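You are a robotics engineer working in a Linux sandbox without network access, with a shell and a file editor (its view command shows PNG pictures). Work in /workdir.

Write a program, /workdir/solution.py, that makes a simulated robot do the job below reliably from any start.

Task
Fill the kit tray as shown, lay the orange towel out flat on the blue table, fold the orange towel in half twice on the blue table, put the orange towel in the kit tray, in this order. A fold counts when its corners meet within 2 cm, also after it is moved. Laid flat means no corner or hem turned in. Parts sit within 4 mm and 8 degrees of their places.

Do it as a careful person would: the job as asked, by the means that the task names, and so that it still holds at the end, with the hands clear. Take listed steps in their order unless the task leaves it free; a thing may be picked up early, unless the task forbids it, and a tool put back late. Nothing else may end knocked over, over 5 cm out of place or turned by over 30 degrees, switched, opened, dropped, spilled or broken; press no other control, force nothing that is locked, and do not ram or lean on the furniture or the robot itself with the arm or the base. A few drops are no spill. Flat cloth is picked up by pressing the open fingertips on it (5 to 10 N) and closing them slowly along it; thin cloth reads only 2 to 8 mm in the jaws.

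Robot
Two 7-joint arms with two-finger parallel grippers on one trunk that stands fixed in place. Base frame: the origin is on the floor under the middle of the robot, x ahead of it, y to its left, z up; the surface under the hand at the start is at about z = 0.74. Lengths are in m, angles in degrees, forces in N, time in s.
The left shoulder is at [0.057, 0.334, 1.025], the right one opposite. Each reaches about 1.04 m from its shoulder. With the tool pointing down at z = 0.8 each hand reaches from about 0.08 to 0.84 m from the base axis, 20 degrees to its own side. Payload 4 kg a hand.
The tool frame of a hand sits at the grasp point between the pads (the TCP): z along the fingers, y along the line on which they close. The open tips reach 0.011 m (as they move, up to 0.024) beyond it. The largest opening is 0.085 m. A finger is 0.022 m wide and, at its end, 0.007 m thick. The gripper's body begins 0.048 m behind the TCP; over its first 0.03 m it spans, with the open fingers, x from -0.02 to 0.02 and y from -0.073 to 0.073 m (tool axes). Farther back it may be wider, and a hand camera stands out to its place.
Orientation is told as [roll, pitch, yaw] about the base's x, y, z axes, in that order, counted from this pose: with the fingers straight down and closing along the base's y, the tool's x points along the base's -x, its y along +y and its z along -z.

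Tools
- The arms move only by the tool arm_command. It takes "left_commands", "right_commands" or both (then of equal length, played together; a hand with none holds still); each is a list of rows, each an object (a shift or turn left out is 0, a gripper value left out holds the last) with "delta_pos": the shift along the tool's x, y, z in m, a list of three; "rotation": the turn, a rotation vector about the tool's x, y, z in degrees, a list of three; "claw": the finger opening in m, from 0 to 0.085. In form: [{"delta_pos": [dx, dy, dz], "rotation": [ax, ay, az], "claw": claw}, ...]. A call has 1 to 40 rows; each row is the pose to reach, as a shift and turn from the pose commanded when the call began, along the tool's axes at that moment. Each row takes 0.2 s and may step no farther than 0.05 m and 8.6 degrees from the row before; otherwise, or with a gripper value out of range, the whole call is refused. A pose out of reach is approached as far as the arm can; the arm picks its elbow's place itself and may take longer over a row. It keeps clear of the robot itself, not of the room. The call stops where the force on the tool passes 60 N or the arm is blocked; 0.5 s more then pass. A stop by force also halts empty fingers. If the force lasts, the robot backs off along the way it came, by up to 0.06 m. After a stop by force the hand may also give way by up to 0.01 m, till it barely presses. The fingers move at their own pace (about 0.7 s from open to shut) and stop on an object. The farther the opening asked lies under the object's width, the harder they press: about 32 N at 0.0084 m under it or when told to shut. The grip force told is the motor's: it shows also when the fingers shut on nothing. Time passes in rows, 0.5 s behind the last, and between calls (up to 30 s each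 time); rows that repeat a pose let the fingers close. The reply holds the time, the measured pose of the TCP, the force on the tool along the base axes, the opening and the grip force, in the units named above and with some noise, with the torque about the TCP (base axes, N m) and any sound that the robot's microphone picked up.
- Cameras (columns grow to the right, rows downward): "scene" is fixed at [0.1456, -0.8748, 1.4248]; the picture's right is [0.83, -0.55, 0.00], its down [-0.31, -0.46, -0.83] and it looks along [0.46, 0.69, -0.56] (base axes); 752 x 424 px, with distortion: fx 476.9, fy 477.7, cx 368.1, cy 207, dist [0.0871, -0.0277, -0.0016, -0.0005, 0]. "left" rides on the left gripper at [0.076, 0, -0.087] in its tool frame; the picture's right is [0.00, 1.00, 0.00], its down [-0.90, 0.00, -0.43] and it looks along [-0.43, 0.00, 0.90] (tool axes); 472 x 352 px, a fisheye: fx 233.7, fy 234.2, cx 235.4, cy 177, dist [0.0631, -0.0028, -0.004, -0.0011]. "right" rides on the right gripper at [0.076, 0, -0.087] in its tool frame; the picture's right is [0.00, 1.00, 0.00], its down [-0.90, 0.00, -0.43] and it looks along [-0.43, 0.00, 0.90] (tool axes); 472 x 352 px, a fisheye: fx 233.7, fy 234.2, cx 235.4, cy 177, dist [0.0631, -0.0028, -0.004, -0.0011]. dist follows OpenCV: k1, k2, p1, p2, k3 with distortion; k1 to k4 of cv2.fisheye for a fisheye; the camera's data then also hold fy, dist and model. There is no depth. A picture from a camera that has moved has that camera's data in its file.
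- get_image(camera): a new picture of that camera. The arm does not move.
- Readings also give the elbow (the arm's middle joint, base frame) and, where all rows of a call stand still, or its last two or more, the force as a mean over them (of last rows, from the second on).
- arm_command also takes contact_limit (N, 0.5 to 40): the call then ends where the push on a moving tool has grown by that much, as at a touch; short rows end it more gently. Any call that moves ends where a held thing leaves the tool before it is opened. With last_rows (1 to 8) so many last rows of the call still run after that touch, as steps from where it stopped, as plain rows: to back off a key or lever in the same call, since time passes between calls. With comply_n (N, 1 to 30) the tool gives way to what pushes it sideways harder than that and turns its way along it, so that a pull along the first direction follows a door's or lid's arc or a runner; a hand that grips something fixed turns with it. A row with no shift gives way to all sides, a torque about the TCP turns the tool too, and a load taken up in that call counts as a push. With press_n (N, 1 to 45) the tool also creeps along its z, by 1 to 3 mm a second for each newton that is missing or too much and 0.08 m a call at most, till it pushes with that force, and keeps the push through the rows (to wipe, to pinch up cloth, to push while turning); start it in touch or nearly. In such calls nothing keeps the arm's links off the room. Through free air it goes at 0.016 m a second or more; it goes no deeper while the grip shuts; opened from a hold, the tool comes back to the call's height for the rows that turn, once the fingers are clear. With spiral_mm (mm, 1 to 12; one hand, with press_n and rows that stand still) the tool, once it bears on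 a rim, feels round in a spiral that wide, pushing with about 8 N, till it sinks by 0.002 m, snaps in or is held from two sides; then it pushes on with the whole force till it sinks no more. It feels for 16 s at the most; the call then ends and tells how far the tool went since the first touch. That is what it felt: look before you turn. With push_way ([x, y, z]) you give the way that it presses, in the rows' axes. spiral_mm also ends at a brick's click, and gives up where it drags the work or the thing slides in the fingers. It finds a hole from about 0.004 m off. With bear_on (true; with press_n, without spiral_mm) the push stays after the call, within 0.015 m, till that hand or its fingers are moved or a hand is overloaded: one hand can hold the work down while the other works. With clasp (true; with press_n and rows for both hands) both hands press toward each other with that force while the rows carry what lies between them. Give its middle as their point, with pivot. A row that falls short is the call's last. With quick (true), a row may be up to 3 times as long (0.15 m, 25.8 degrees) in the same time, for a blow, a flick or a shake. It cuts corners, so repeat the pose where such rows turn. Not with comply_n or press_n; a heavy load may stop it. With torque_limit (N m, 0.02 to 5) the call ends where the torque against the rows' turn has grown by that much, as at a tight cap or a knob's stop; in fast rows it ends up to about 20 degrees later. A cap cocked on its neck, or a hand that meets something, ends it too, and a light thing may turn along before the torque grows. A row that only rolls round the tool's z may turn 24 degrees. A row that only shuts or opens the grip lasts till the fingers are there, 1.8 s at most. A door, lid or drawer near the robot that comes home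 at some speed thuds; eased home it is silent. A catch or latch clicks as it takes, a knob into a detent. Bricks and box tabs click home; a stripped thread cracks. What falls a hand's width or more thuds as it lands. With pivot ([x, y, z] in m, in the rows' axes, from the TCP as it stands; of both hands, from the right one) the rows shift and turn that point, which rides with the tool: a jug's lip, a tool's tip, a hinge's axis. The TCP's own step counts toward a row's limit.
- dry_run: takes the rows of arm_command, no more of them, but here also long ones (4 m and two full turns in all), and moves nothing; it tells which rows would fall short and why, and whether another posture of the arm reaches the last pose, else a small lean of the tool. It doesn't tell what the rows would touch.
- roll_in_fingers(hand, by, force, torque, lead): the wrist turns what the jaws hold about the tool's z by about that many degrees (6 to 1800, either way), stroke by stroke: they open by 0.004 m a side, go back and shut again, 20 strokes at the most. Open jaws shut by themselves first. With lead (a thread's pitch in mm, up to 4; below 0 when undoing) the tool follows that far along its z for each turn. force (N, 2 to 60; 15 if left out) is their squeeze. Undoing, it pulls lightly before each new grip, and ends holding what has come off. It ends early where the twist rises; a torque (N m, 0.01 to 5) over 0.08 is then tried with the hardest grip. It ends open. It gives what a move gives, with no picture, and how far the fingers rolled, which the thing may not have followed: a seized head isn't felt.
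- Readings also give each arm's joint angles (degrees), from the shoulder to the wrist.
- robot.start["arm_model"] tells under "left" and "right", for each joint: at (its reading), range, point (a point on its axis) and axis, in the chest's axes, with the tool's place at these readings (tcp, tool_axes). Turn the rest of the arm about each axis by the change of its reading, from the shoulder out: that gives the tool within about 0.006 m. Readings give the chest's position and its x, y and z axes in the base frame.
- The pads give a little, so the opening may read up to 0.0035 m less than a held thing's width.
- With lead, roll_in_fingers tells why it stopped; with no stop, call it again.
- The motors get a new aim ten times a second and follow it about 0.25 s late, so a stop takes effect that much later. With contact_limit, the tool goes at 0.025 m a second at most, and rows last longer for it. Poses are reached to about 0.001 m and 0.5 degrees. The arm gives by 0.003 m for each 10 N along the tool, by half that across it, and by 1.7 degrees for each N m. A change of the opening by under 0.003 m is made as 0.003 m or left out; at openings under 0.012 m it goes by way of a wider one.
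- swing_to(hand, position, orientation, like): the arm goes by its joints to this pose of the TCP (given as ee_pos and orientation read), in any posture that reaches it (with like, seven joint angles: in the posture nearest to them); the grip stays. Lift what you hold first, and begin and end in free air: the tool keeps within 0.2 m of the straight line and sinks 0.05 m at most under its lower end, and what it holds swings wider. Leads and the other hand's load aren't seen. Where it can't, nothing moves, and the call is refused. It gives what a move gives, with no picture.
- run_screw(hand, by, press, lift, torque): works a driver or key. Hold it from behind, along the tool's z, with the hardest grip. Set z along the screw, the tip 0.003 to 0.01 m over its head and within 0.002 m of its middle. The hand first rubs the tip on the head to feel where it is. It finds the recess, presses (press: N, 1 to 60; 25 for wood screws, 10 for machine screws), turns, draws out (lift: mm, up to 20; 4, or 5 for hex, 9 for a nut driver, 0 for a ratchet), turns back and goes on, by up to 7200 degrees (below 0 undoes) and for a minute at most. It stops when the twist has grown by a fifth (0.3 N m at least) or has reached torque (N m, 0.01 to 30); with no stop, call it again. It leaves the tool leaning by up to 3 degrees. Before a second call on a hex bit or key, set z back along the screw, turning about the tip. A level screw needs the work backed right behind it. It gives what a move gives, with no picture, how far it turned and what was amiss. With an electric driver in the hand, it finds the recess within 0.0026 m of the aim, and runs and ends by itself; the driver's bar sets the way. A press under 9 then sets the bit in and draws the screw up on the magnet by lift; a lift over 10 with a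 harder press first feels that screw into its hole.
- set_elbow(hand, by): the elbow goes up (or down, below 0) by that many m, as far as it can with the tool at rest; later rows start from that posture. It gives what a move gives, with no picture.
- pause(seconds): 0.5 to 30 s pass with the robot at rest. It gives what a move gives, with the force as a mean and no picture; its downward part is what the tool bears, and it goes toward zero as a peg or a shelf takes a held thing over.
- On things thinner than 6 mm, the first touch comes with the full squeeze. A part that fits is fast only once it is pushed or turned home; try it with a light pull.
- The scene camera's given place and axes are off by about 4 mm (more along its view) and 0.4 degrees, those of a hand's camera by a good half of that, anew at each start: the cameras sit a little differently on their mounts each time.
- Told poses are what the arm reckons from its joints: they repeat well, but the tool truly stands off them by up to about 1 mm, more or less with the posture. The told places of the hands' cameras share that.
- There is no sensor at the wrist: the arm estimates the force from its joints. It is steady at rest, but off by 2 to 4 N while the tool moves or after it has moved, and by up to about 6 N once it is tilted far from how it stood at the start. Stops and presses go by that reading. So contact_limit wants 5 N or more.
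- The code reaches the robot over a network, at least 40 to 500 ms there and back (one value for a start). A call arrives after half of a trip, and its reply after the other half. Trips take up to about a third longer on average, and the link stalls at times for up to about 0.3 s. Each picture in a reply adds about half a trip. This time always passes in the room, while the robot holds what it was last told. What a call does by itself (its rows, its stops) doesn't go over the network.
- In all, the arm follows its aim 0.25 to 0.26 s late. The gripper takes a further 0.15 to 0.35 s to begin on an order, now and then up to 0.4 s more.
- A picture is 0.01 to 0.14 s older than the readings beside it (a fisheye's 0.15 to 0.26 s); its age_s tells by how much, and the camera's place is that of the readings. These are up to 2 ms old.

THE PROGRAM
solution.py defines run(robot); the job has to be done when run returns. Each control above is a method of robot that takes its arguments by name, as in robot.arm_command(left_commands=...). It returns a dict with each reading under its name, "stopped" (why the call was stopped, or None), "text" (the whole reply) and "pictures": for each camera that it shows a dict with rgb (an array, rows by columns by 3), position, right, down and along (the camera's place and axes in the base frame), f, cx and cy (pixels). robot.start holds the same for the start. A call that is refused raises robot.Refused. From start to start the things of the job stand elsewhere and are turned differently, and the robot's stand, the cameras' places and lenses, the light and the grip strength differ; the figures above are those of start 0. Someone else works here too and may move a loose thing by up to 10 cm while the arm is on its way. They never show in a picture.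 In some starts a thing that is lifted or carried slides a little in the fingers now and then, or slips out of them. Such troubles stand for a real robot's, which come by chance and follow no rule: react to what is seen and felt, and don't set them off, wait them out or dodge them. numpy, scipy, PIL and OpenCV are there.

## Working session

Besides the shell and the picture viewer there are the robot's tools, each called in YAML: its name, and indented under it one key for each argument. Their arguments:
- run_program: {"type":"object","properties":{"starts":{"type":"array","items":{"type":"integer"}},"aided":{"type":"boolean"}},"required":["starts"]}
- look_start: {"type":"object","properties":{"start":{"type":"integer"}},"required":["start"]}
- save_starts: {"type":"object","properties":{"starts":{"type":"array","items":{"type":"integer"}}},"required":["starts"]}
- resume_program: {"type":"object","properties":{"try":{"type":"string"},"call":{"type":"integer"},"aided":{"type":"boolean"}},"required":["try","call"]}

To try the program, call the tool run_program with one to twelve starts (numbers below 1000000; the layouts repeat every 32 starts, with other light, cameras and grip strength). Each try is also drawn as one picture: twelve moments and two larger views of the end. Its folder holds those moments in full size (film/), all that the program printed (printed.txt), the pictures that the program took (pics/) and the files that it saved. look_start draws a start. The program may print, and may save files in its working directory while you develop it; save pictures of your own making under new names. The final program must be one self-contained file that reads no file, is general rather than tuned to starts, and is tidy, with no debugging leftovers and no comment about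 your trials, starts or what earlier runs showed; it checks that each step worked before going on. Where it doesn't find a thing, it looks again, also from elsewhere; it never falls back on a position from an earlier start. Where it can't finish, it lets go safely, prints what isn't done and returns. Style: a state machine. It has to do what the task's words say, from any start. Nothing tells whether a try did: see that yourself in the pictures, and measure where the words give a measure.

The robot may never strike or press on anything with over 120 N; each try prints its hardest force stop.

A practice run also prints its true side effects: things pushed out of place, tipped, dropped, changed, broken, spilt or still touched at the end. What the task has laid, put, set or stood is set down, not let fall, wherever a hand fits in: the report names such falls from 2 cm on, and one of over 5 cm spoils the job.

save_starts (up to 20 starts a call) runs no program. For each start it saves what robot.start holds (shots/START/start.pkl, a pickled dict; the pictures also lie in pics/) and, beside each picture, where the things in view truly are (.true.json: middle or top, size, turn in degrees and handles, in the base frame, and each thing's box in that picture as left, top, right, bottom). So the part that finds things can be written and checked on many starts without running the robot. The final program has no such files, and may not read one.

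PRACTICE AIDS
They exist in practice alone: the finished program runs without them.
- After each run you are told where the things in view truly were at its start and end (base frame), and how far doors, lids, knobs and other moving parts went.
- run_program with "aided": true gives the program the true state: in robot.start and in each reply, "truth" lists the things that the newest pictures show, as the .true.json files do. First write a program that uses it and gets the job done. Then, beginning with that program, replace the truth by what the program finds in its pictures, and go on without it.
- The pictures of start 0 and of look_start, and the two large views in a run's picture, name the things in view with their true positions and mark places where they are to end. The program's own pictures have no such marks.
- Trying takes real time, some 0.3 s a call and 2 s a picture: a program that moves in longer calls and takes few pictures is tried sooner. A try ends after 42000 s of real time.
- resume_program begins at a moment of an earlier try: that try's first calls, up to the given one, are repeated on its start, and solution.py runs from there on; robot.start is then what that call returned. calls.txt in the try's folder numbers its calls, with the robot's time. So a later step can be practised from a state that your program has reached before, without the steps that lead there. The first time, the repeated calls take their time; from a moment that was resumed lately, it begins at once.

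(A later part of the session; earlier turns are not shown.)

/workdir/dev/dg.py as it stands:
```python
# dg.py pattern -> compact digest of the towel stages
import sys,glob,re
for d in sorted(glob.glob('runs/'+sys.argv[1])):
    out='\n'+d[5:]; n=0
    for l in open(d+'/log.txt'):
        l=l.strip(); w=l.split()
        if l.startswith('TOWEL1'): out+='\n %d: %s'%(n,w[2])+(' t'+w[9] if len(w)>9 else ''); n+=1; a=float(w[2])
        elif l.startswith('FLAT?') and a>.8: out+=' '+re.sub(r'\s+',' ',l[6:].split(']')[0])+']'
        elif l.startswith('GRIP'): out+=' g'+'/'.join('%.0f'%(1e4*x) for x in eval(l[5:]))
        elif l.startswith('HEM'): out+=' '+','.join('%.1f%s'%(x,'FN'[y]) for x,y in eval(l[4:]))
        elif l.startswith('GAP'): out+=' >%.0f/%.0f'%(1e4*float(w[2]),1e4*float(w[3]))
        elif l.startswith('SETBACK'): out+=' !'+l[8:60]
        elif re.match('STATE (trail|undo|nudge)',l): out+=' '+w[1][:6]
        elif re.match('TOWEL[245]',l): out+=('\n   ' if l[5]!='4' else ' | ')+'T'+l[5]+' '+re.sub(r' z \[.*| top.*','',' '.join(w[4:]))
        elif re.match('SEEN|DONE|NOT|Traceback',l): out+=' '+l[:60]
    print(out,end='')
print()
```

run_program:
  starts: [37,38,12,13,0,41,45,46,47,48,52,53]
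  aided: true

```text
start 37: the program ran to its end; ended at 1313 s after 556 calls; force stops 0; side effects: none; picture: runs/043_start37/film.png
truly, at the start (base frame, m): gloss bottle middle [0.48, 0.34, 0.798], turned 25.0 degrees; rain repellent bottle middle [0.743, 0.313, 0.783], turned 75.0 degrees; scent vial middle [0.49, 0.25, 0.773], turned -20.0 degrees; wax pot middle [0.689, 0.423, 0.764], turned -15.0 degrees; applicator block middle [0.74, 0.513, 0.766], turned 105.0 degrees; orange towel middle [0.692, 0.166, 0.76], its own corners [[0.737, 0.238, 0.743], [0.777, 0.097, 0.747], [0.676, 0.033, 0.743], [0.599, 0.279, 0.743]], 35% lying open; blue table top [0.794, -0.01, 0.74], turned -90.0 degrees; kit tray top [0.595, -0.345, 0.744], turned -90.0 degrees
truly, at the end (base frame, m): gloss bottle middle [0.752, -0.254, 0.806], turned -34.0 degrees; rain repellent bottle middle [0.753, -0.301, 0.791], turned 108.0 degrees; scent vial middle [0.754, -0.342, 0.781], turned -2.0 degrees; wax pot middle [0.755, -0.394, 0.772], turned -17.0 degrees; applicator block middle [0.755, -0.451, 0.774], turned -89.0 degrees; orange towel middle [0.52, 0.109, 0.746], its own corners [[0.591, -0.069, 0.751], [0.605, -0.062, 0.748], [0.611, 0.283, 0.745], [0.587, 0.276, 0.748]], 52% lying open; blue table top [0.794, -0.01, 0.74], turned -90.0 degrees; kit tray top [0.596, -0.354, 0.744], turned -89.0 degrees; kit tray middle [0.631, -0.353, 0.756], turned -89.0 degrees

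start 38: the program ran to its end; ended at 1363 s after 512 calls; force stops 0; side effects: none; picture: runs/043_start38/film.png
truly, at the start (base frame, m): gloss bottle middle [0.622, 0.216, 0.798], turned -87.0 degrees; rain repellent bottle middle [0.456, 0.188, 0.783], turned 14.0 degrees; scent vial middle [0.698, 0.316, 0.773], turned -123.0 degrees; wax pot middle [0.479, 0.0, 0.764], turned -100.0 degrees; applicator block middle [0.493, 0.34, 0.766], turned -6.0 degrees; orange towel middle [0.682, -0.016, 0.759], its own corners [[0.718, 0.059, 0.743], [0.77, -0.082, 0.743], [0.681, -0.147, 0.743], [0.583, 0.133, 0.743]], 36% lying open; blue table top [0.794, -0.16, 0.74], turned -90.0 degrees; kit tray top [0.595, -0.495, 0.744], turned -90.0 degrees
truly, at the end (base frame, m): gloss bottle middle [0.752, -0.398, 0.806], turned -130.0 degrees; rain repellent bottle middle [0.753, -0.445, 0.791], turned 15.0 degrees; scent vial middle [0.753, -0.487, 0.781], turned 93.0 degrees; wax pot middle [0.754, -0.538, 0.772], turned 154.0 degrees; applicator block middle [0.753, -0.594, 0.774], turned -90.0 degrees; orange towel middle [0.651, -0.003, 0.743], its own corners [[0.823, 0.158, 0.743], [0.484, 0.171, 0.748], [0.479, -0.169, 0.743], [0.817, -0.181, 0.745]], 100% lying open; blue table top [0.794, -0.16, 0.74], turned -90.0 degrees; kit tray top [0.596, -0.495, 0.744], turned -90.0 degrees; kit carton middle [1.03, -0.04, 0.8], turned -73.0 degrees; kit tray middle [0.631, -0.495, 0.756], turned -90.0 degrees; leaflet middle [0.965, -0.527, 0.873], turned -91.0 degrees

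start 12: the program ran to its end; ended at 1251 s after 510 calls; force stops 0; side effects: none; picture: runs/043_start12/film.png
truly, at the start (base frame, m): gloss bottle middle [0.583, 0.283, 0.798], turned 81.0 degrees; rain repellent bottle middle [0.732, 0.223, 0.783], turned 79.0 degrees; scent vial middle [0.554, 0.095, 0.773], turned -8.0 degrees; wax pot middle [0.506, 0.17, 0.764], turned 90.0 degrees; applicator block middle [0.761, 0.288, 0.766], turned 90.0 degrees; orange towel middle [0.767, 0.047, 0.76], its own corners [[0.814, 0.124, 0.744], [0.853, -0.023, 0.745], [0.767, -0.088, 0.758], [0.677, 0.193, 0.743]], 35% lying open; blue table top [0.844, -0.11, 0.74], turned -90.0 degrees; kit tray top [0.645, -0.445, 0.744], turned -90.0 degrees; kit tray middle [0.68, -0.445, 0.756], turned -90.0 degrees
truly, at the end (base frame, m): gloss bottle middle [0.801, -0.349, 0.806], turned 35.0 degrees; rain repellent bottle middle [0.802, -0.397, 0.791], turned 117.0 degrees; scent vial middle [0.801, -0.439, 0.781], turned -8.0 degrees; wax pot middle [0.801, -0.49, 0.772], turned 101.0 degrees; applicator block middle [0.802, -0.546, 0.774], turned 90.0 degrees; orange towel middle [0.7, 0.002, 0.743], its own corners [[0.525, -0.159, 0.745], [0.539, 0.179, 0.748], [0.877, 0.16, 0.743], [0.865, -0.179, 0.746]], 100% lying open; blue table top [0.844, -0.11, 0.74], turned -90.0 degrees; kit tray top [0.645, -0.446, 0.744], turned -90.0 degrees; kit carton middle [1.08, 0.01, 0.8], turned -73.0 degrees; kit tray middle [0.68, -0.446, 0.756], turned -90.0 degrees; leaflet middle [1.054, -0.472, 0.873], turned -72.0 degrees

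start 13: the program ran to its end; ended at 673 s after 327 calls; force stops 0; side effects: none; picture: runs/043_start13/film.png
truly, at the start (base frame, m): gloss bottle middle [0.512, 0.421, 0.798], turned -148.0 degrees; rain repellent bottle middle [0.579, 0.377, 0.783], turned -33.0 degrees; scent vial middle [0.576, 0.486, 0.773], turned -163.0 degrees; wax pot middle [0.519, 0.204, 0.764], turned 9.0 degrees; applicator block middle [0.66, 0.535, 0.766], turned 7.0 degrees; orange towel middle [0.747, 0.222, 0.761], its own corners [[0.808, 0.299, 0.745], [0.834, 0.156, 0.743], [0.751, 0.086, 0.758], [0.658, 0.363, 0.743]], 35% lying open; blue table top [0.844, -0.01, 0.74], turned -90.0 degrees; kit tray top [0.645, -0.345, 0.744], turned -90.0 degrees; kit tray middle [0.68, -0.345, 0.756], turned -90.0 degrees
truly, at the end (base frame, m): gloss bottle middle [0.803, -0.248, 0.806], turned 146.0 degrees; rain repellent bottle middle [0.804, -0.295, 0.791], turned -35.0 degrees; scent vial middle [0.606, -0.002, 0.751], turned -89.0 degrees; wax pot middle [0.519, 0.204, 0.764], turned 9.0 degrees; applicator block middle [0.66, 0.535, 0.766], turned 7.0 degrees; orange towel middle [0.747, 0.222, 0.761], its own corners [[0.808, 0.299, 0.745], [0.834, 0.156, 0.743], [0.751, 0.086, 0.758], [0.658, 0.363, 0.743]], 35% lying open; blue table top [0.844, -0.01, 0.74], turned -90.0 degrees; kit tray top [0.646, -0.344, 0.744], turned -90.0 degrees; wheel nut middle [0.59, -0.95, 0.755], turned -90.0 degrees
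Not done: put the scent vial into its pocket; put the wax pot into its pocket; put the applicator block into its pocket; lay the towel out flat; fold the towel twice; put the towel into the tray.

start 0: the program ran to its end; ended at 1261 s after 532 calls; force stops 0; side effects: none; picture: runs/043_start0/film.png
truly, at the start (base frame, m): gloss bottle middle [0.771, 0.319, 0.798], turned 16.0 degrees; rain repellent bottle middle [0.522, 0.451, 0.783], turned 104.0 degrees; scent vial middle [0.456, -0.041, 0.773], turned 102.0 degrees; wax pot middle [0.582, 0.357, 0.764], turned 113.0 degrees; applicator block middle [0.687, 0.208, 0.766], turned -104.0 degrees; orange towel middle [0.661, 0.061, 0.76], its own corners [[0.711, 0.133, 0.743], [0.746, -0.009, 0.748], [0.653, -0.071, 0.743], [0.568, 0.214, 0.743]], 36% lying open; blue table top [0.744, -0.11, 0.74], turned -90.0 degrees; kit tray top [0.545, -0.445, 0.744], turned -90.0 degrees
truly, at the end (base frame, m): gloss bottle middle [0.705, -0.353, 0.806], turned -44.0 degrees; rain repellent bottle middle [0.704, -0.401, 0.791], turned 71.0 degrees; scent vial middle [0.703, -0.444, 0.781], turned -19.0 degrees; wax pot middle [0.702, -0.495, 0.772], turned -9.0 degrees; applicator block middle [0.702, -0.55, 0.774], turned 89.0 degrees; orange towel middle [0.574, 0.005, 0.743], its own corners [[0.404, -0.167, 0.75], [0.397, 0.171, 0.743], [0.742, 0.182, 0.743], [0.746, -0.165, 0.747]], 100% lying open; blue table top [0.744, -0.11, 0.74], turned -90.0 degrees; kit tray top [0.546, -0.448, 0.744], turned -91.0 degrees; kit tray middle [0.581, -0.449, 0.756], turned -91.0 degrees

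start 41: the program ran to its end; ended at 1038 s after 435 calls; force stops 0; side effects: none; picture: runs/043_start41/film.png
truly, at the start (base frame, m): gloss bottle middle [0.555, 0.437, 0.798], turned -23.0 degrees; rain repellent bottle middle [0.452, 0.219, 0.783], turned -95.0 degrees; scent vial middle [0.448, 0.323, 0.773], turned 136.0 degrees; wax pot middle [0.416, 0.028, 0.764], turned 95.0 degrees; applicator block middle [0.647, 0.226, 0.766], turned -175.0 degrees; orange towel middle [0.628, 0.051, 0.76], its own corners [[0.67, 0.138, 0.744], [0.726, 0.0, 0.744], [0.638, -0.09, 0.758], [0.52, 0.183, 0.743]], 35% lying open; blue table top [0.744, -0.11, 0.74], turned -90.0 degrees; kit tray top [0.545, -0.445, 0.744], turned -90.0 degrees
truly, at the end (base frame, m): gloss bottle middle [0.702, -0.347, 0.806], turned -110.0 degrees; rain repellent bottle middle [0.702, -0.397, 0.791], turned 115.0 degrees; scent vial middle [0.701, -0.436, 0.781], turned 166.0 degrees; wax pot middle [0.701, -0.489, 0.772], turned -10.0 degrees; applicator block middle [0.701, -0.545, 0.774], turned 90.0 degrees; orange towel middle [0.587, 0.009, 0.743], its own corners [[0.762, -0.16, 0.745], [0.423, -0.163, 0.746], [0.412, 0.178, 0.743], [0.756, 0.181, 0.746]], 100% lying open; blue table top [0.744, -0.11, 0.74], turned -90.0 degrees; kit tray top [0.545, -0.445, 0.744], turned -90.0 degrees; kit carton middle [0.98, 0.01, 0.8], turned -73.0 degrees; kit tray middle [0.58, -0.445, 0.756], turned -90.0 degrees; leaflet middle [0.944, -0.474, 0.873], turned -106.0 degrees

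start 45: the program ran to its end; ended at 1131 s after 468 calls; force stops 0; side effects: none; picture: runs/043_start45/film.png
truly, at the start (base frame, m): gloss bottle middle [0.512, 0.421, 0.798], turned -148.0 degrees; rain repellent bottle middle [0.579, 0.376, 0.783], turned -33.0 degrees; scent vial middle [0.576, 0.486, 0.773], turned -163.0 degrees; wax pot middle [0.519, 0.203, 0.764], turned 9.0 degrees; applicator block middle [0.66, 0.535, 0.766], turned 7.0 degrees; orange towel middle [0.747, 0.222, 0.761], its own corners [[0.809, 0.298, 0.745], [0.834, 0.156, 0.743], [0.751, 0.086, 0.758], [0.658, 0.362, 0.743]], 35% lying open; blue table top [0.844, -0.01, 0.74], turned -90.0 degrees; kit tray top [0.645, -0.345, 0.744], turned -90.0 degrees; kit tray middle [0.68, -0.345, 0.756], turned -90.0 degrees
truly, at the end (base frame, m): gloss bottle middle [0.803, -0.251, 0.806], turned 154.0 degrees; rain repellent bottle middle [0.804, -0.299, 0.791], turned -34.0 degrees; scent vial middle [0.805, -0.339, 0.781], turned -177.0 degrees; wax pot middle [0.806, -0.391, 0.772], turned 11.0 degrees; applicator block middle [0.808, -0.447, 0.774], turned -88.0 degrees; orange towel middle [0.623, 0.04, 0.744], its own corners [[0.523, -0.08, 0.743], [0.744, -0.16, 0.752], [0.825, 0.171, 0.743], [0.491, 0.24, 0.753]], 95% lying open; kit tray middle [0.683, -0.352, 0.756], turned -88.0 degrees

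start 46: the program ran to its end; ended at 1030 s after 443 calls; force stops 0; side effects: none; picture: runs/043_start46/film.png
truly, at the start (base frame, m): gloss bottle middle [0.485, -0.045, 0.798], turned -96.0 degrees; rain repellent bottle middle [0.72, 0.401, 0.783], turned 45.0 degrees; scent vial middle [0.511, 0.31, 0.773], turned 19.0 degrees; wax pot middle [0.674, 0.282, 0.764], turned 23.0 degrees; applicator block middle [0.603, 0.214, 0.766], turned -167.0 degrees; orange towel middle [0.634, 0.036, 0.76], its own corners [[0.698, 0.1, 0.745], [0.712, -0.045, 0.744], [0.601, -0.1, 0.757], [0.564, 0.163, 0.743]], 35% lying open; blue table top [0.744, -0.11, 0.74], turned -90.0 degrees; kit tray top [0.545, -0.445, 0.744], turned -90.0 degrees
truly, at the end (base frame, m): gloss bottle middle [0.702, -0.349, 0.806], turned -125.0 degrees; rain repellent bottle middle [0.702, -0.398, 0.791], turned -120.0 degrees; scent vial middle [0.703, -0.437, 0.781], turned 34.0 degrees; wax pot middle [0.702, -0.49, 0.772], turned -104.0 degrees; applicator block middle [0.702, -0.547, 0.774], turned 90.0 degrees; orange towel middle [0.578, 0.001, 0.743], its own corners [[0.748, -0.172, 0.743], [0.747, 0.175, 0.743], [0.404, 0.167, 0.75], [0.407, -0.167, 0.746]], 100% lying open; blue table top [0.744, -0.11, 0.74], turned -90.0 degrees; kit tray top [0.545, -0.446, 0.744], turned -90.0 degrees; kit tray middle [0.58, -0.446, 0.756], turned -90.0 degrees

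start 47: the program ran to its end; ended at 1332 s after 530 calls; force stops 0; side effects: none; picture: runs/043_start47/film.png
truly, at the start (base frame, m): gloss bottle middle [0.513, 0.045, 0.798], turned 87.0 degrees; rain repellent bottle middle [0.501, 0.458, 0.783], turned -32.0 degrees; scent vial middle [0.589, 0.422, 0.773], turned -170.0 degrees; wax pot middle [0.491, 0.214, 0.764], turned 89.0 degrees; applicator block middle [0.698, 0.484, 0.766], turned -35.0 degrees; orange towel middle [0.671, 0.072, 0.76], its own corners [[0.719, 0.143, 0.744], [0.756, 0.001, 0.744], [0.656, -0.064, 0.743], [0.579, 0.229, 0.743]], 36% lying open; blue table top [0.794, -0.06, 0.74], turned -90.0 degrees; kit tray top [0.595, -0.395, 0.744], turned -90.0 degrees
truly, at the end (base frame, m): gloss bottle middle [0.752, -0.303, 0.806], turned 42.0 degrees; rain repellent bottle middle [0.754, -0.35, 0.791], turned -39.0 degrees; scent vial middle [0.754, -0.391, 0.781], turned -178.0 degrees; wax pot middle [0.756, -0.443, 0.772], turned -72.0 degrees; applicator block middle [0.757, -0.5, 0.774], turned -89.0 degrees; orange towel middle [0.624, 0.031, 0.744], its own corners [[0.448, -0.13, 0.744], [0.72, -0.136, 0.743], [0.802, 0.197, 0.743], [0.459, 0.204, 0.754]], 94% lying open; blue table top [0.794, -0.06, 0.74], turned -90.0 degrees; kit tray top [0.597, -0.404, 0.744], turned -88.0 degrees; kit tray middle [0.632, -0.403, 0.756], turned -88.0 degrees

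start 48: the program ran to its end; ended at 1100 s after 472 calls; force stops 0; side effects: none; picture: runs/043_start48/film.png
truly, at the start (base frame, m): gloss bottle middle [0.517, 0.497, 0.798], turned -119.0 degrees; rain repellent bottle middle [0.601, 0.395, 0.783], turned -161.0 degrees; scent vial middle [0.721, 0.452, 0.773], turned -92.0 degrees; wax pot middle [0.7, 0.385, 0.764], turned -12.0 degrees; applicator block middle [0.495, 0.307, 0.766], turned 150.0 degrees; orange towel middle [0.719, 0.194, 0.76], its own corners [[0.757, 0.282, 0.744], [0.819, 0.148, 0.746], [0.757, 0.075, 0.743], [0.593, 0.315, 0.743]], 35% lying open; blue table top [0.794, -0.01, 0.74], turned -90.0 degrees; kit tray top [0.595, -0.345, 0.744], turned -90.0 degrees
truly, at the end (base frame, m): gloss bottle middle [0.751, -0.252, 0.806], turned -179.0 degrees; rain repellent bottle middle [0.752, -0.299, 0.791], turned -152.0 degrees; scent vial middle [0.753, -0.34, 0.781], turned -115.0 degrees; wax pot middle [0.755, -0.392, 0.772], turned -137.0 degrees; applicator block middle [0.756, -0.449, 0.774], turned 91.0 degrees; orange towel middle [0.626, 0.093, 0.743], its own corners [[0.456, -0.076, 0.747], [0.451, 0.259, 0.743], [0.796, 0.27, 0.743], [0.799, -0.079, 0.743]], 100% lying open; blue table top [0.794, -0.01, 0.74], turned -90.0 degrees; kit tray top [0.596, -0.352, 0.744], turned -89.0 degrees; kit tray middle [0.631, -0.351, 0.756], turned -89.0 degrees

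start 52: the program ran to its end; ended at 1190 s after 473 calls; force stops 0; side effects: none; picture: runs/043_start52/film.png
truly, at the start (base frame, m): gloss bottle middle [0.525, 0.296, 0.798], turned 134.0 degrees; rain repellent bottle middle [0.483, 0.167, 0.783], turned -44.0 degrees; scent vial middle [0.743, 0.309, 0.773], turned 57.0 degrees; wax pot middle [0.52, 0.467, 0.764], turned 48.0 degrees; applicator block middle [0.644, 0.341, 0.766], turned 132.0 degrees; orange towel middle [0.712, 0.057, 0.759], its own corners [[0.752, 0.111, 0.743], [0.792, -0.021, 0.744], [0.706, -0.078, 0.754], [0.628, 0.207, 0.743]], 35% lying open; blue table top [0.794, -0.11, 0.74], turned -90.0 degrees; kit tray top [0.595, -0.445, 0.744], turned -90.0 degrees; kit tray middle [0.63, -0.445, 0.756], turned -90.0 degrees
truly, at the end (base frame, m): gloss bottle middle [0.754, -0.347, 0.806], turned 75.0 degrees; rain repellent bottle middle [0.755, -0.395, 0.791], turned -28.0 degrees; scent vial middle [0.754, -0.436, 0.781], turned 50.0 degrees; wax pot middle [0.755, -0.489, 0.772], turned -94.0 degrees; applicator block middle [0.755, -0.544, 0.774], turned -90.0 degrees; orange towel middle [0.646, -0.002, 0.743], its own corners [[0.473, -0.165, 0.746], [0.481, 0.171, 0.743], [0.823, 0.163, 0.744], [0.815, -0.178, 0.745]], 100% lying open; blue table top [0.794, -0.11, 0.74], turned -90.0 degrees; kit tray top [0.597, -0.444, 0.744], turned -90.0 degrees; kit carton middle [1.03, 0.01, 0.8], turned -73.0 degrees; kit tray middle [0.632, -0.444, 0.756], turned -90.0 degrees; leaflet middle [1.005, -0.433, 0.873], turned -84.0 degrees

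start 53: the program ran to its end; ended at 1208 s after 503 calls; force stops 0; side effects: none; picture: runs/043_start53/film.png
truly, at the start (base frame, m): gloss bottle middle [0.413, 0.459, 0.798], turned -123.0 degrees; rain repellent bottle middle [0.799, 0.456, 0.783], turned -136.0 degrees; scent vial middle [0.615, 0.501, 0.773], turned -89.0 degrees; wax pot middle [0.441, 0.196, 0.764], turned -108.0 degrees; applicator block middle [0.554, 0.516, 0.766], turned 6.0 degrees; orange towel middle [0.649, 0.238, 0.759], its own corners [[0.712, 0.305, 0.745], [0.726, 0.159, 0.743], [0.618, 0.103, 0.757], [0.581, 0.401, 0.743]], 36% lying open; blue table top [0.744, 0.04, 0.74], turned -90.0 degrees; kit tray top [0.545, -0.295, 0.744], turned -90.0 degrees
truly, at the end (base frame, m): gloss bottle middle [0.701, -0.207, 0.806], turned 132.0 degrees; rain repellent bottle middle [0.701, -0.254, 0.791], turned -145.0 degrees; scent vial middle [0.699, -0.294, 0.781], turned -82.0 degrees; wax pot middle [0.697, -0.347, 0.772], turned -111.0 degrees; applicator block middle [0.695, -0.403, 0.774], turned -93.0 degrees; orange towel middle [0.552, -0.281, 0.757], its own corners [[0.49, -0.37, 0.765], [0.488, -0.355, 0.747], [0.477, -0.362, 0.749], [0.474, -0.363, 0.754]], 26% lying open; blue table top [0.744, 0.04, 0.74], turned -90.0 degrees; kit tray top [0.541, -0.297, 0.744], turned -92.0 degrees; wheel nut middle [0.49, -0.9, 0.755], turned -90.0 degrees; wheel nut middle [0.585, -0.89, 0.755], turned -90.0 degrees; folded t-shirt middle [0.615, 1.028, 0.769], turned -89.0 degrees; folded t-shirt middle [0.611, 1.018, 0.749], turned -91.0 degrees
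Done: the tray is filled, and the towel lies folded in it.
```

```bash
cd /workdir && python3 dev/dg.py "043_*" | cut -c1-260
```

```text
043_start0 !the rain repellent bottle has slipped out
 0: 0.35 t76 3.8N,9.6F g41/36 >41/27 !a move ended early (stopped in row 31 (right hand):  trail_
 1: 0.48 t47 4.2N,7.8F g44/27 >41/27
 2: 0.95 t22 [335 299 344 342] 3.4F,4.3N g32/41 >32/41
 3: 0.98 t16 [344 343 341 338] g36/36
   T2 367 190 L (-19 -19) R (-17 4) undo_f g41/44 >41/44
 4: 0.99 t8 [342 340 341 339] g44/36
   T2 359 178 L (1 -11) R (-4 -5) g80 | T4 182 178 (1 -16) (-1 -13) (4 -9) MAX 16 g104
   T5 182 190 (-8 -13) (-14 -10) (-22 6) MAX 23 DONE undo_b g71 trail_
 5: 0.29 t49 4.0N,7.6N g44/60 >44/60
 6: 0.42 t46 8.6F g41/44 >36/44
 7: 0.76 t33 1.3N,7.3F g41/36 >36/36
043_start12 !the wax pot has moved !a move ended early (stopped in row 21 (right hand): 
 0: 0.32 t74 7.1N g45/24 >45/24
 1: 0.95 t13 [334 330 339 338] 2.8N,2.9F g39/27 >39/27
 2: 0.96 t9 [339 334 337 338] g39/36
   T2 355 174 L (-0 -15) R (-8 -3) g117 | T4 179 173 (-0 -14) (-5 -7) (3 -4) MAX 14 g84
   T5 182 187 (-11 -12) (-15 -5) (-20 13) MAX 27 DONE undo_b g87 trail_
 3: 0.27 t55 4.8N,7.8N g72/27 g72 >60/27
 4: 0.42 t37  g72 g72 trail_
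 5: 0.41 t34 6.6N g33/33 >27/27
 6: 0.95 t15 [336 332 339 336] 1.8N,7.3F g33/27 >27/27
 7: 0.96 t15 [335 333 342 338] g33/36
   T2 356 173 L (-1 -14) R (-10 3) undo_f g39/48 >39/48
043_start13 !the gloss bottle does not go into its pocket !a move ended early (stopped in row 17 (right hand):  !a move ended early (stopped in row 2 (right hand): t nudge_ nudge_ nudge_ nudge_ nudge_ nudge_ nudge_ nudge_ nudge_ nudge_
043_start37 !a move ended early (stopped in row 9 (left hand): th !a move ended early (stopped in row 6 (left hand): th !the wax pot does not go into its pocket !the wax pot is not in sight
 0: 0.34 t73 3.7N,8.4F g52/29 >47/23
 1: 0.98 t16 [334 321 341 344] 3.2F,4.5N g29/44 >23/44
 2: 1.00 t9 [344 343 343 343] g39/29
   T2 360 178 L (-0 -14) R (-5 -3) g83 | T4 183 177 (4 -14) (-1 -10) (5 -8) MAX 15 g96
   T5 185 187 (-2 -15) (-8 -10) (-16 -1) MAX 20 DONE undo_b g65 trail_
 3: 0.26 t61 5.2N,7.5N g44/29 >44/29
 4: 0.45 t39  g39 trail_
 5: 0.65 t38 3.8F,5.8N g29/31 >23/23
 6: 0.98 t14 [339 343 344 338] g29/31
   T2 360 175 L (-7 -11) R (-4 -4) undo_f g39/0 !the fingers missed a layer of the towel
 7: 0.50 t20 2.6N,4.2F g31/44 >29/44
043_start38 !the gloss bottle does not go into its pocket !a move ended early (stopped in row 26 (right hand): 
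 0: 0.35 t76 3.1N,8.5N g32/32 >32/28
 1: 0.98 t10 [343 332 345 344] g38/35
   T2 360 177 L (2 -18) R (-1 -1) g73 | T4 181 180 (2 -8) (-0 -7) (2 -7) MAX 8 g101
   T5 184 183 (-3 -9) (-5 -6) (-5 -5) MAX 9 DONE undo_b g109 trail_
 2: 0.20 t70  g63 g38 trail_
 3: 0.48 t32 6.4N,6.7F g56/32 >53/28
 4: 0.39 t44  g49 trail_
 5: 0.44 t38 6.8N,8.5N g32/35 >32/32
 6: 0.95 t13 [343 333 312 342] 2.5N,3.5F g38/38 >38/38
 7: 0.99 t11 [343 341 341 341] g35/38
   T2 367 175 L (3 -19) R (-6 -8) undo_f g35/46 >35/46
043_start41
 0: 0.33 t78 4.2N,9.2F g59/30 >59/30
 1: 0.96 t21 [341 338 309 339] 2.2N,7.9F g48/37 >44/37
 2: 0.98 t9 [340 339 341 342] g48/37
   T2 359 175 L (2 -14) R (-5 -3) g115 | T4 183 175 (-3 -13) (-2 -8) (3 -5) MAX 14 g92
   T5 181 187 (-11 -14) (-13 -8) (-15 7) MAX 21 DONE undo_b g89 trail_
 3: 0.29 t48 4.1N,5.8N g48/37 >44/33
 4: 0.42 t42  g44 trail_
 5: 0.41 t41 5.2F,7.1N g78/44 g7 !the fingers missed a layer of the towel trail_
 6: 0.60 t35 8.9F g33/33 >33/33
 7: 0.96 t9 [337 341 341 332] g37/48
   T2 357 173 L (0 -13) R (-1 -4) undo_f g48/48 >48/44
043_start45
 0: 0.34 t80 3.9N,9.6F g43/25 >43/25
 1: 0.96 t11 [343 331 338 342] g43/28
   T2 360 176 L (-0 -19) R (-4 -3) g81 | T4 182 179 (1 -8) (-2 -8) (2 -4) MAX 8 g96
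   T5 187 185 (-4 -9) (-8 -6) (-3 -1) MAX 11 DONE undo_b g77 trail_
 2: 0.26 t50 6.7N,8.1N g47/47 >43/37
 3: 0.40 t43  g40 trail_
 4: 0.87 t26 [248 336 309 332] 3.8N,4.3N g28/56 >25/47
 5: 0.94 t18 [339 337 305 340] 2.5N,3.4F g31/40 >28/37
 6: 0.97 t16 [343 330 338 344] g31/31
   T2 360 178 L (-5 -24) R (-1 4) undo_f g28/15 !a move ended early (stopped in row 3 (right hand): t trail_
 7: 0.68 t37 2.9N,6.2N g31/59 >25/56
043_start46
 0: 0.35 t77 5.0N,6.4N g48/33 >48/29 !a move ended early (stopped in row 4 (right hand): t trail_
 1: 0.57 t32 6.8N,7.5F g68/44 g33 >29/40
 2: 0.76 t31 5.9N,6.4F g48/33 >44/33
 3: 0.77 t30 5.8F,7.1F g44/35 >40/35
 4: 0.98 t8 [342 340 338 336] g33/53
   T2 359 177 L (2 -20) R (-6 -8) g77 | T4 176 183 (1 -4) (-2 -6) (3 0) MAX 8 g108
   T5 189 186 (-5 -4) (-12 -6) (-7 -1) MAX 13 DONE undo_b g79 trail_
 5: 0.29 t43 3.1N,8.0N g40/64 g77 >35/44
 6: 0.47 t38 6.3F,7.0N g40/35 >40/29
 7: 0.81 t23 [221 341 339 339] 1.3N,7.1F g29/53 >29/48
043_start47 !the wax pot does not go into its pocket !the applicator block has moved !a move ended early (stopped in row 20 (right hand): 
 0: 0.35 t75 3.9N,9.7F g40/27 >40/25
 1: 0.96 t12 [342 333 339 342] g40/35
   T2 359 176 L (1 -17) R (-4 -1) g80 | T4 181 176 (3 -10) (2 -8) (6 -7) MAX 10 g107
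   T5 179 181 (-6 -17) (-8 -13) (-5 -9) MAX 18 DONE undo_b g88 trail_
 2: 0.25 t57 5.0N,8.8N g47/27 >47/25
 3: 0.41 t43  g40 trail_
 4: 0.47 t44 5.0N,10.9F g32/32 >27/32
 5: 0.93 t22 [342 333 303 331] 1.8N,4.2F g35/35 >32/32
 6: 0.94 t21 [343 332 304 329] 4.5F,7.8F g40/45 >40/45
 7: 0.97 t19 [341 339 306 328] 1.5N,7.5F g35/35 >32/32
043_start48
 0: 0.34 t76 5.6N g44/32 >40/27
 1: 0.95 t10 [337 328 336 342] 3.0F,3.2N g24/44 >24/44
 2: 0.98 t11 [341 339 340 339] g44/36
   T2 361 178 L (5 -17) R (-8 -7) g84 | T4 177 176 (9 -4) (1 -7) (10 -0) MAX 11 g100
   T5 182 184 (3 -4) (-1 -4) (1 1) MAX 5 DONE undo_b g88 trail_
 3: 0.24 t57 3.9N,7.2N g68/32 g68 >68/27
 4: 0.45 t42  g44 trail_
 5: 0.72 t27 3.9N,6.1F g44/44 >44/40
 6: 0.77 t28 5.8F,8.3F g44/44 >40/44
 7: 0.91 t21 [300 339 323 332] 1.3N,7.3F g44/32 >44/32
043_start52
 0: 0.35 t73 3.3N,8.3F g45/32 >45/27 !a move ended early (stopped in row 32 (right hand):  trail_
 1: 0.45 t39 6.9F,7.1N g45/32 >45/27
 2: 0.92 t18 [311 341 305 292] 1.3N,7.2F g45/32 >40/32
 3: 0.98 t21 [340 339 341 344] g45/35
   T2 357 178 L (1 -16) R (-6 2) g88 | T4 179 190 (-0 -3) (-3 -13) (3 -15) MAX 15 g107
   T5 195 189 (-6 -7) (-15 -17) (-13 -12) MAX 23 DONE undo_b g45 trail_
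 4: 0.42 t40 4.2N,5.6N g47/47 >45/45
 5: 0.34 t43 10.8F g40/65 g65 >35/55
 6: 0.59 t27 1.6N,7.4F g45/45 >40/45
 7: 0.98 t11 [341 335 341 344] g40/47
   T2 365 174 L (3 -16) R (-4 -6) undo_f g40/65 >40/53
043_start53
 0: 0.35 t74 3.9N,9.8F g40/29 >40/24
 1: 0.97 t12 [342 335 340 344] g40/29
   T2 361 177 L (-0 -17) R (-3 -3) g83 | T4 187 178 (0 -12) (4 -7) (7 -4) MAX 12 g104
   T5 181 191 (-5 -11) (-8 -7) (-7 1) MAX 13 DONE undo_b g77 trail_
 2: 0.24 t58 4.3N,9.8F g48/29 >45/24
 3: 0.82 t29 [239 322 342 280] 3.6N,7.3N g32/45 >29/45
 4: 0.96 t11 [314 334 342 342] 2.4N,8.1F g29/48 >24/45
 5: 0.98 t10 [336 332 340 342] g40/45
   T2 360 180 L (27 -16) R (0 -9) undo_f g32/45 >29/45
 6: 0.99 t9 [339 338 337 338] g45/29
   T2 356 178 L (-0 -10) R (1 -4) g80 | T4 184 178 (-1 -16) (3 -11) (1 -7) MAX 16 g83
   T5 184 189 (-9 -15) (-10 -12) (-15 -0) MAX 17 DONE
```

```bash
cd /workdir && grep -H 'TOWEL[45]' runs/043_*/log.txt | sed 's/runs.043_start//; s/.log.txt:TOWEL/ /; s/area.*MAX/MAX/' | paste - - ; cat dev/close.py dev/stow_var.py dev/pinch_var.py dev/trial_packet.py dev/var.sh
```

```text
0 4 MAX 16 z [22 12  7  3]	0 5 MAX 23 z [26  9  7  8]
12 4 MAX 14 z [21 11  8  3]	12 5 MAX 27 z [25  8  7  7]
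37 4 MAX 15 z [21 13  8  3]	37 5 MAX 20 z [37 27 23 16]
38 4 MAX 8 z [21 14  8  3]	38 5 MAX 9 z [28 17 13  7]
41 4 MAX 14 z [21 19  8  3]	41 5 MAX 21 z [26 20 11  7]
45 4 MAX 8 z [20 13  7  3]	45 5 MAX 11 z [25 11  8  7]
46 4 MAX 8 z [30 13  4  3]	46 5 MAX 13 z [34 15  9  7]
47 4 MAX 10 z [21 14  8  3]	47 5 MAX 18 z [29 15 11  7]
48 4 MAX 11 z [23 12  8  3]	48 5 MAX 5 z [32 15 10  7]
52 4 MAX 15 z [19 14  9  3]	52 5 MAX 23 z [20 19 12  7]
53 4 MAX 12 z [20 11  8  3]	53 5 MAX 13 z [27 13  9  7]
53 4 MAX 16 z [20 10  8  3]	53 5 MAX 17 z [25 14  9  7]
# close.py pattern tag [slice] -> CLOSE pictures after the tagged lines with true corners
exec(open('dev/off.py').read())
ims=[]; Z=float(os.environ.get('Z',2)); R=int(os.environ.get('R',70))
L=list(tagged(sys.argv[1],'^'+sys.argv[2]+'|^CLOSE'))
P=[(b[0],b[1],a[2]) for a,b in zip(L,L[1:]) if a[2].startswith(sys.argv[2]) and b[2].startswith('CLOSE') and a[0]==b[0]]
for run,n,line in eval('P[%s]'%(sys.argv[3] if len(sys.argv)>3 else ':')):
    v,T=shot(run,n); c=np.array(T['orange towel']['own_corners']); px=v.project(c); m=np.int32(px.mean(0))
    im=cv2.resize(np.pad(bgr(v),((R,R),(R,R),(0,0)))[m[1]:m[1]+2*R,m[0]:m[0]+2*R],None,fx=Z,fy=Z,interpolation=cv2.INTER_CUBIC)
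    for p,col in zip(px[np.argsort(-c[:,2])],[(255,255,255),(0,255,0),(255,0,0),(0,0,0)]): cv2.circle(im,tuple(np.int32((p-m+R+.5)*Z)),2,col,-1)
    cv2.putText(im,run[9:]+' '+re.search(r'MAX \d+',line)[0],(2,12),0,.45,(0,0,0)); ims.append(im)
tile(ims,int(os.environ.get('COLS',5)))
class Trial(Base):
    def stow_towel(self):
        robot, hand, tray, box = self.robot, "right", self.tray, self.towel.box
        leftward = azimuth(box[0] - box[1]); packet = Frame(box.mean(0), leftward - 90)
        turn = 45 if AT is None else 0
        edge = self.towel.outermost[2].point if AT is None else self.side_edge("right", AT)
        pinch = Pinch(hand, edge, leftward + turn, leftward + turn - 90, OPENING, GAP, SLOPE)
        robot.travel({hand: pinch.pose.shifted(0.025 * UP)}, claw=pinch.opening); self.snap('above')
        robot.pinch([pinch], press=PRESS); self.snap('pinched')
        x, y = packet.coordinates(robot.pose(hand).tips())
        goal = tray.point(-0.17 + x, y + 0.005); inward = unit(tray.ahead + 90 + turn); hang = 0.21 if turn else 0.14
        path = [reaching(hand, robot.pose(hand).tips() + 0.6 * hang * unit(pinch.inward) + (hang + 0.05) * UP, pinch.head)]
        path += [Pose.of_tips(goal + back * inward + height * UP, tray.ahead + turn, 0, roll)
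                 for back, height, roll in [(hang - .025, hang + .06, 0)] * 4 + [(hang - .03, hang - .01, 0), (0, .022, SLOPE)]]
        robot.carry_cloth({hand: path[:-1]}, step=0.018); self.snap('over')
        robot.carry_cloth({hand: path[-1:]}, step=0.018); self.snap('landed')
        robot.stay([hand], [None] * 3, press_n=8)
        robot.work_one_finger({hand: tray.ahead + 90 + turn}, 0.012, OPENING + .01, press_n=8)
        robot.move({hand: [robot.pose(hand).shifted(0.08 * UP)]}, step=0.02); self.snap('gone')
        check_towel(self, 5)
class Trial(Base):
    def stow_towel(self):
      for OPENING, GAP, SLOPE, PRESS in VARS:
        robot, hand, tray, box = self.robot, "right", self.tray, self.towel.box
        leftward = azimuth(box[0] - box[1])
        pinch = Pinch(hand, self.towel.outermost[2].point, leftward + 45, leftward - 45, OPENING, GAP, SLOPE)
        robot.pinch([pinch], press=PRESS); self.snap('pinched')
        here = robot.pose(hand)
        robot.carry_cloth({hand: [here.shifted(.05 * UP + .01 * unit(pinch.inward)), here.shifted(.006 * UP)]}, step=0.018)
        robot.stay([hand], [None] * 3, press_n=8)
        robot.work_one_finger({hand: pinch.inward}, 0.012, OPENING, press_n=8)
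        robot.move({hand: [robot.pose(hand).shifted(0.06 * UP)]}, step=0.02); self.snap('gone')
        self.see_towel(4, box.mean(0), 0.28)
class Base(Job):
    def get_bearings(s):
        r = s.robot.robot; r.get_image(camera='scene'); T = r.truth
        c = T['blue table_top']['top']; t = T['kit tray_top']; a = t['yaw'] + 90
        s.table = Table(np.array([c[0] - .364, 0, 0]), 0, c[1] - .6, c[1] + .6); s.tray = Tray(np.array(t['top']) + .157 * unit(a), a)
        s.filled = list(KIT)
        c = np.array(T['orange towel']['own_corners']); z = np.argsort(-c[:, 2]); s.order = [z[1], z[2], z[3], z[0]]
        s.see_towel(4, np.array(T['orange towel']['centre']), 0.28)
        return s.stow_towel
    def recover(s): return None
    def finish(s): return None
    def snap(s, tag, hands=['right']):
        s.robot.stay(hands, [None])
        for h in hands: s.robot.view(h)
        tips = s.robot.pose(hands[0]).tips()
        log('SNAP', tag, *[np.int32((p - tips) * 1e3) for p in s.c[[3, 0, 1, 2]]], 'h %.0f w %.1f' % (1e3 * (tips[2] - .74), 1e3 * s.robot.width(hands[0])))
    @property
    def c(s): return np.array(s.robot.robot.truth['orange towel']['own_corners'])[s.order]
# var.sh base trial "constants"
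(cat dev/$1; echo "$3"; cat dev/$2) > src/z_trial.py; sh build.sh
```

```bash
cd /workdir && rm -f view/a.png; Z=2.4 R=60 COLS=4 python3 dev/close.py "043_*" TOWEL5
```

```text
(no output)
```

View /workdir/view/a.png

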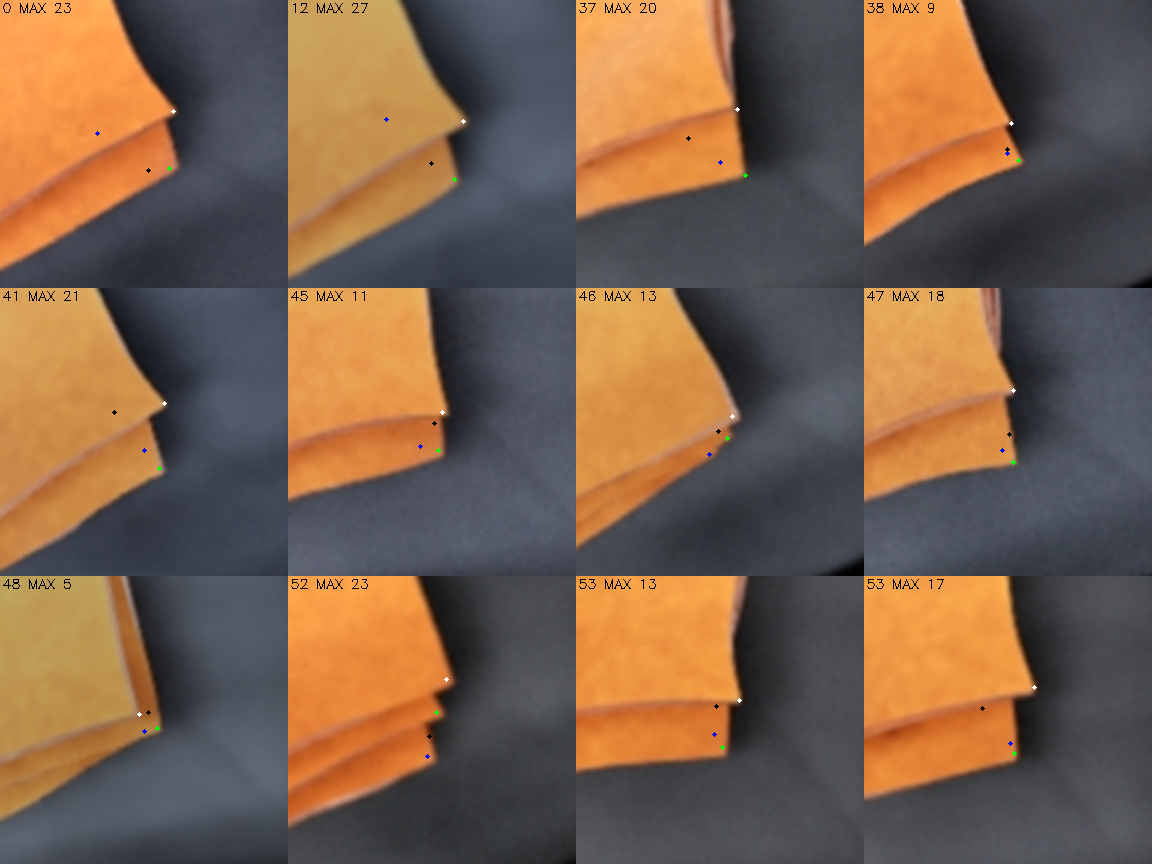

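```bash
cd /workdir && ls -d runs/03[7-9]* runs/040* ; ls runs/040_start9; for d in runs/03[89]*start9 runs/040*; do echo $d; grep -h '^AT\|^VARS\|^OPEN' $d/solution.py | tail -1; grep -h 'SNAP\|TOWEL' $d/log.txt | cut -c1-150; done; grep -A12 'STATE stow' runs/043_start0/log.txt | cut -c1-150 | tail -9
```

```text
runs/037_start9
runs/038_start9
runs/039_start9
runs/040_start9
calls.txt
film.png
log.txt
printed.txt
solution.py
views.pkl
runs/038_start9
AT,OPENING,GAP,SLOPE,PRESS=None,.058,.004,14,8
TOWEL4 area 0.25 size 184 176 (2 -12) (1 -9) (5 -6) MAX 12 z [20 13  8  3]
SNAP above [14 -5 -8] [ 16 -17 -15] [ 15 -14 -20] [ 19 -11 -25] h 29 w 58.3
SNAP pinched [ 4 -2 28] [ 5 -3 10] [ 4 -2  4] [7 1 0] h 10 w 9.2
SNAP over [ 0  3 28] [ 2  0 11] [2 0 5] [5 3 1] h 201 w 7.9
SNAP landed [ 5 -1 28] [ 4 -2 11] [ 4 -1  5] [6 2 0] h 22 w 7.9
SNAP gone [ 11   0 -43] [ 10 -11 -55] [ 10 -10 -60] [ -2   0 -63] h 77 w 68.8
TOWEL5 area 0.25 size 184 176 (-1 -12) (-1 -11) (-14 0) MAX 18 z [33 21 16 13]
runs/039_start9
AT,OPENING,GAP,SLOPE,PRESS=.075,.048,.004,17,8
TOWEL4 area 0.25 size 184 176 (2 -12) (1 -9) (5 -6) MAX 12 z [20 13  8  3]
SNAP above [ 73  -4 -11] [ 75 -16 -18] [ 74 -13 -23] [ 78 -10 -28] h 31 w 48.4
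SNAP pinched [69 -3 26] [ 71 -19   9] [ 65 -22   7] [ 71 -16  -5] h 13 w 7.9
SNAP over [73 14 12] [ 64 -30   8] [ 57 -34   9] [ 62 -37  -1] h 125 w 7.2
SNAP landed [72 -7 15] [ 68 -23  -3] [ 57 -37  -1] [ 63 -30 -15] h 24 w 7.2
SNAP gone [ 74   6 -58] [ 75  -4 -70] [ 58 -19 -70] [ 62 -12 -74] h 82 w 57.6
TOWEL5 area 0.25 size 184 176 (1 -11) (-16 -26) (-12 -19) MAX 31 z [23 11 11  7]
runs/040_start9
VARS=[(.08,.004,11,9)]*3
TOWEL4 area 0.25 size 185 176 (2 -12) (1 -9) (5 -6) MAX 12 z [20 13  8  3]
SNAP pinched [12 -2 47] [ 4 -4 10] [ 4 -2  4] [ 5  0 -1] h 9 w 11.5
SNAP gone [ 28 -12 -29] [ 27 -26 -40] [ 26 -25 -46] [ 16 -15 -46] h 50 w 80.5
TOWEL4 area 0.25 size 186 177 (-1 -14) (-2 -13) (-12 -3) MAX 16 z [20  9  3  3]
SNAP pinched [14  0 34] [ 5 -3  5] [ 5 -1  0] [4 0 0] h 9 w 12.4
SNAP gone [ 30 -12 -30] [ 29 -27 -42] [ 25 -26 -46] [ 19 -14 -46] h 50 w 79.9
TOWEL4 area 0.25 size 185 178 (-1 -15) (-5 -14) (-11 -2) MAX 16 z [19  7  3  3]
SNAP pinched [15  1 29] [ 5 -3  4] [ 2 -4  0] [ 3 -2  0] h 9 w 12.8
SNAP gone [ 29 -13 -31] [ 28 -28 -42] [ 22 -26 -45] [  6 -19 -45] h 48 w 80.8
TOWEL4 area 0.25 size 185 177 (-1 -15) (-7 -13) (-23 -6) MAX 24 z [17  6  3  3]
TRAY share 0.58 [-0.2 -0.5] 0.4
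   #451 1039.8 r [0.5979, -0.1742, 0.7906] [-14.2, -0.2, -135.5] F [-0.6, -1.0, 0.6] w 0.0639 0.0 q [-7, 61, -38, 69, 22, 66, 18]  
   #452 1041.5 r [0.5994, -0.1748, 0.77] [-13.7, -0.2, -135.5] F [0.2, -2.2, 0.9] w 0.0639 0.0 q [-7, 62, -37, 70, 22, 63, 18] {'contact_limit': 12} 
   #453 1043.0 r [0.5994, -0.1748, 0.7654] [-13.2, 0.0, -135.7] F [0.3, -3.8, 7.6] w 0.0653 2.4 q [-7, 62, -36, 71, 23, 62, 18] {'press_n': 9} 
   #454 1047.7 r [0.5788, -0.1521, 0.7729] [-13.5, 0.1, -135.9] F [1.7, -1.2, 7.7] w 0.0104 29.6 q [-5, 60, -36, 75, 22, 60, 15] {'press_n': 9} 
GRIP [0.0104]
   #455 1055.6 r [0.6234, -0.3726, 1.0182] [-0.1, 0.0, 134.6] F [0.0, -1.5, -0.6] w 0.008 21.8 q [-11, 38, -14, 59, 8, 84, -46]  
   #456 pic right
TRAY share 0.42 [-0.2 -0.5] 0.4
```

```bash
cd /workdir && grep -v '^   #' runs/043_start13/log.txt | grep -v '^STATE\|survey\|TRAY' | tail -24 | cut -c1-170; for s in 0 46 52; do grep -B3 'SETBACK a move' runs/043_start$s/log.txt | grep ' r \[' | tail -1 | cut -c1-330; done; grep -n 'STATE stow' -B3 runs/043_start12/log.txt | cut -c1-80; grep -A12 'STATE stow' runs/043_start12/log.txt | cut -c1-60
```

```text
PLAN right <0.597 -0.002 0.800 h30 t20 r0> <0.799 -0.340 0.808 h60 t20 r0> 2.755924716993455 True
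PART scent again q0.76 [-2.   0.6  0. ] lean 0/0 
CARRY 25 [0.011 0.011 0.011 0.011 0.049 0.049 0.016 0.047 0.047]
SETBACK a move ended early (stopped in row 17 (right hand): the held thing left the tool; the commanded pose is now the measured one)
PART scent close [-1.8  1.7 -0.5] lean 90/90 
PLAN right <0.654 -0.196 0.772 h-3 t0 r0> <0.602 -0.002 0.772 h31 t0 r0> 5.221119276052703 False
PART scent again q0.79 [-4.   1.3 -0.5] lean 90/90 
SETBACK a move ended early (stopped in row 2 (right hand): the force on the tool changed by as much as was asked; the commanded pose now lies on the row's line, as far al
PART scent close [-1.6  1.8 -0.5] lean 90/90 
PART scent close [-2.3  1.2 -0.5] lean 90/90 
PART scent close [-2.3  1.6 -0.5] lean 90/90 
PART scent close [-2.2  1.3 -0.5] lean 90/90 
PART scent close [-2.3  2.5 -0.5] lean 90/90 
PART scent close [-1.8  2.  -0.5] lean 90/90 
PART scent close [-2.4  1.7 -0.5] lean 90/90 
PART scent close [-2.4  2.1 -0.5] lean 90/90 
PART scent close [-2.6  1.2 -0.5] lean 90/90 
PART scent close [-1.3  1.4 -0.5] lean 90/90 
PART scent close [-1.7  0.9 -0.5] lean 90/90 
PLAN right <0.678 -0.174 0.766 h-3 t0 r0> <0.621 -0.001 0.766 h1 t0 r0> 1.195442802350081 False
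PART scent again q0.83 [-4.3  0.9 -0.5] lean 90/90 
CARRY 12 [0.011 0.011 0.011 0.011]
PART scent close [-2.3  1.3 -0.5] lean 90/90 
PLAN left <0.623 -0.001 0.766 h0 t0 r0> <0.618 -0.012 0.766 h-32 t0 r0> 0.6799333910804225 False
   #324 705.2 r [0.7032, -0.1478, 1.0527] [-6.6, 3.8, 135.3] F [0.1, -0.1, 0.9] w 0.0009 0.0 q [8, 52, -34, 29, 28, 95, -68]  ['stopped in row 31 (right hand): the held thing left the tool; the commanded pose is now the measured one']
   #241 495.1 r [0.4671, -0.146, 0.8141] [0.1, 0.1, 135.1] F [-0.1, -1.4, -0.2] w 0.0 0.1 q [27, 36, 4, 105, -3, 40, -66]  ['stopped in row 4 (right hand): the held thing left the tool; the commanded pose is now the measured one']
   #258 588.8 r [0.7356, -0.1538, 1.0434] [-11.3, 6.5, 133.9] F [1.6, 0.0, 0.7] w 0.0 0.1 q [6, 52, -37, 32, 31, 88, -70]  ['stopped in row 32 (right hand): the held thing left the tool; the commanded pose is now the measured one']
575-   #356 826.8 r [0.6463, -0.2036, 0.8084] [-0.1, 11.9, -168.0] F [0.7, 0.1, 
576-   #357 pic right
577-CLOSE 1
578:STATE stow_towel
STATE stow_towel
   #358 830.2 r [0.6666, -0.3953, 0.9385] [-0.3, 11.9, 174.5
   #359 831.1 r [0.6665, -0.3948, 0.9386] [-0.3, 11.9, 174.6
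   #360 pic right
TRAY share 0.58 [-0.9  0.1] 0.1
   #361 835.1 r [0.6861, -0.1745, 0.791] [-13.9, 0.1, -138.5
   #362 836.9 r [0.6858, -0.1745, 0.7703] [-13.8, 0.2, -138.
   #363 838.4 r [0.6858, -0.1744, 0.7657] [-13.3, 0.2, -138.
   #364 843.1 r [0.6664, -0.1507, 0.7736] [-13.8, 0.2, -138.
GRIP [0.0084]
   #365 851.0 r [0.7208, -0.3614, 1.0175] [0.3, 7.9, 135.4] 
   #366 pic right
TRAY share 0.45 [-0.7  0.1] 0.2
```

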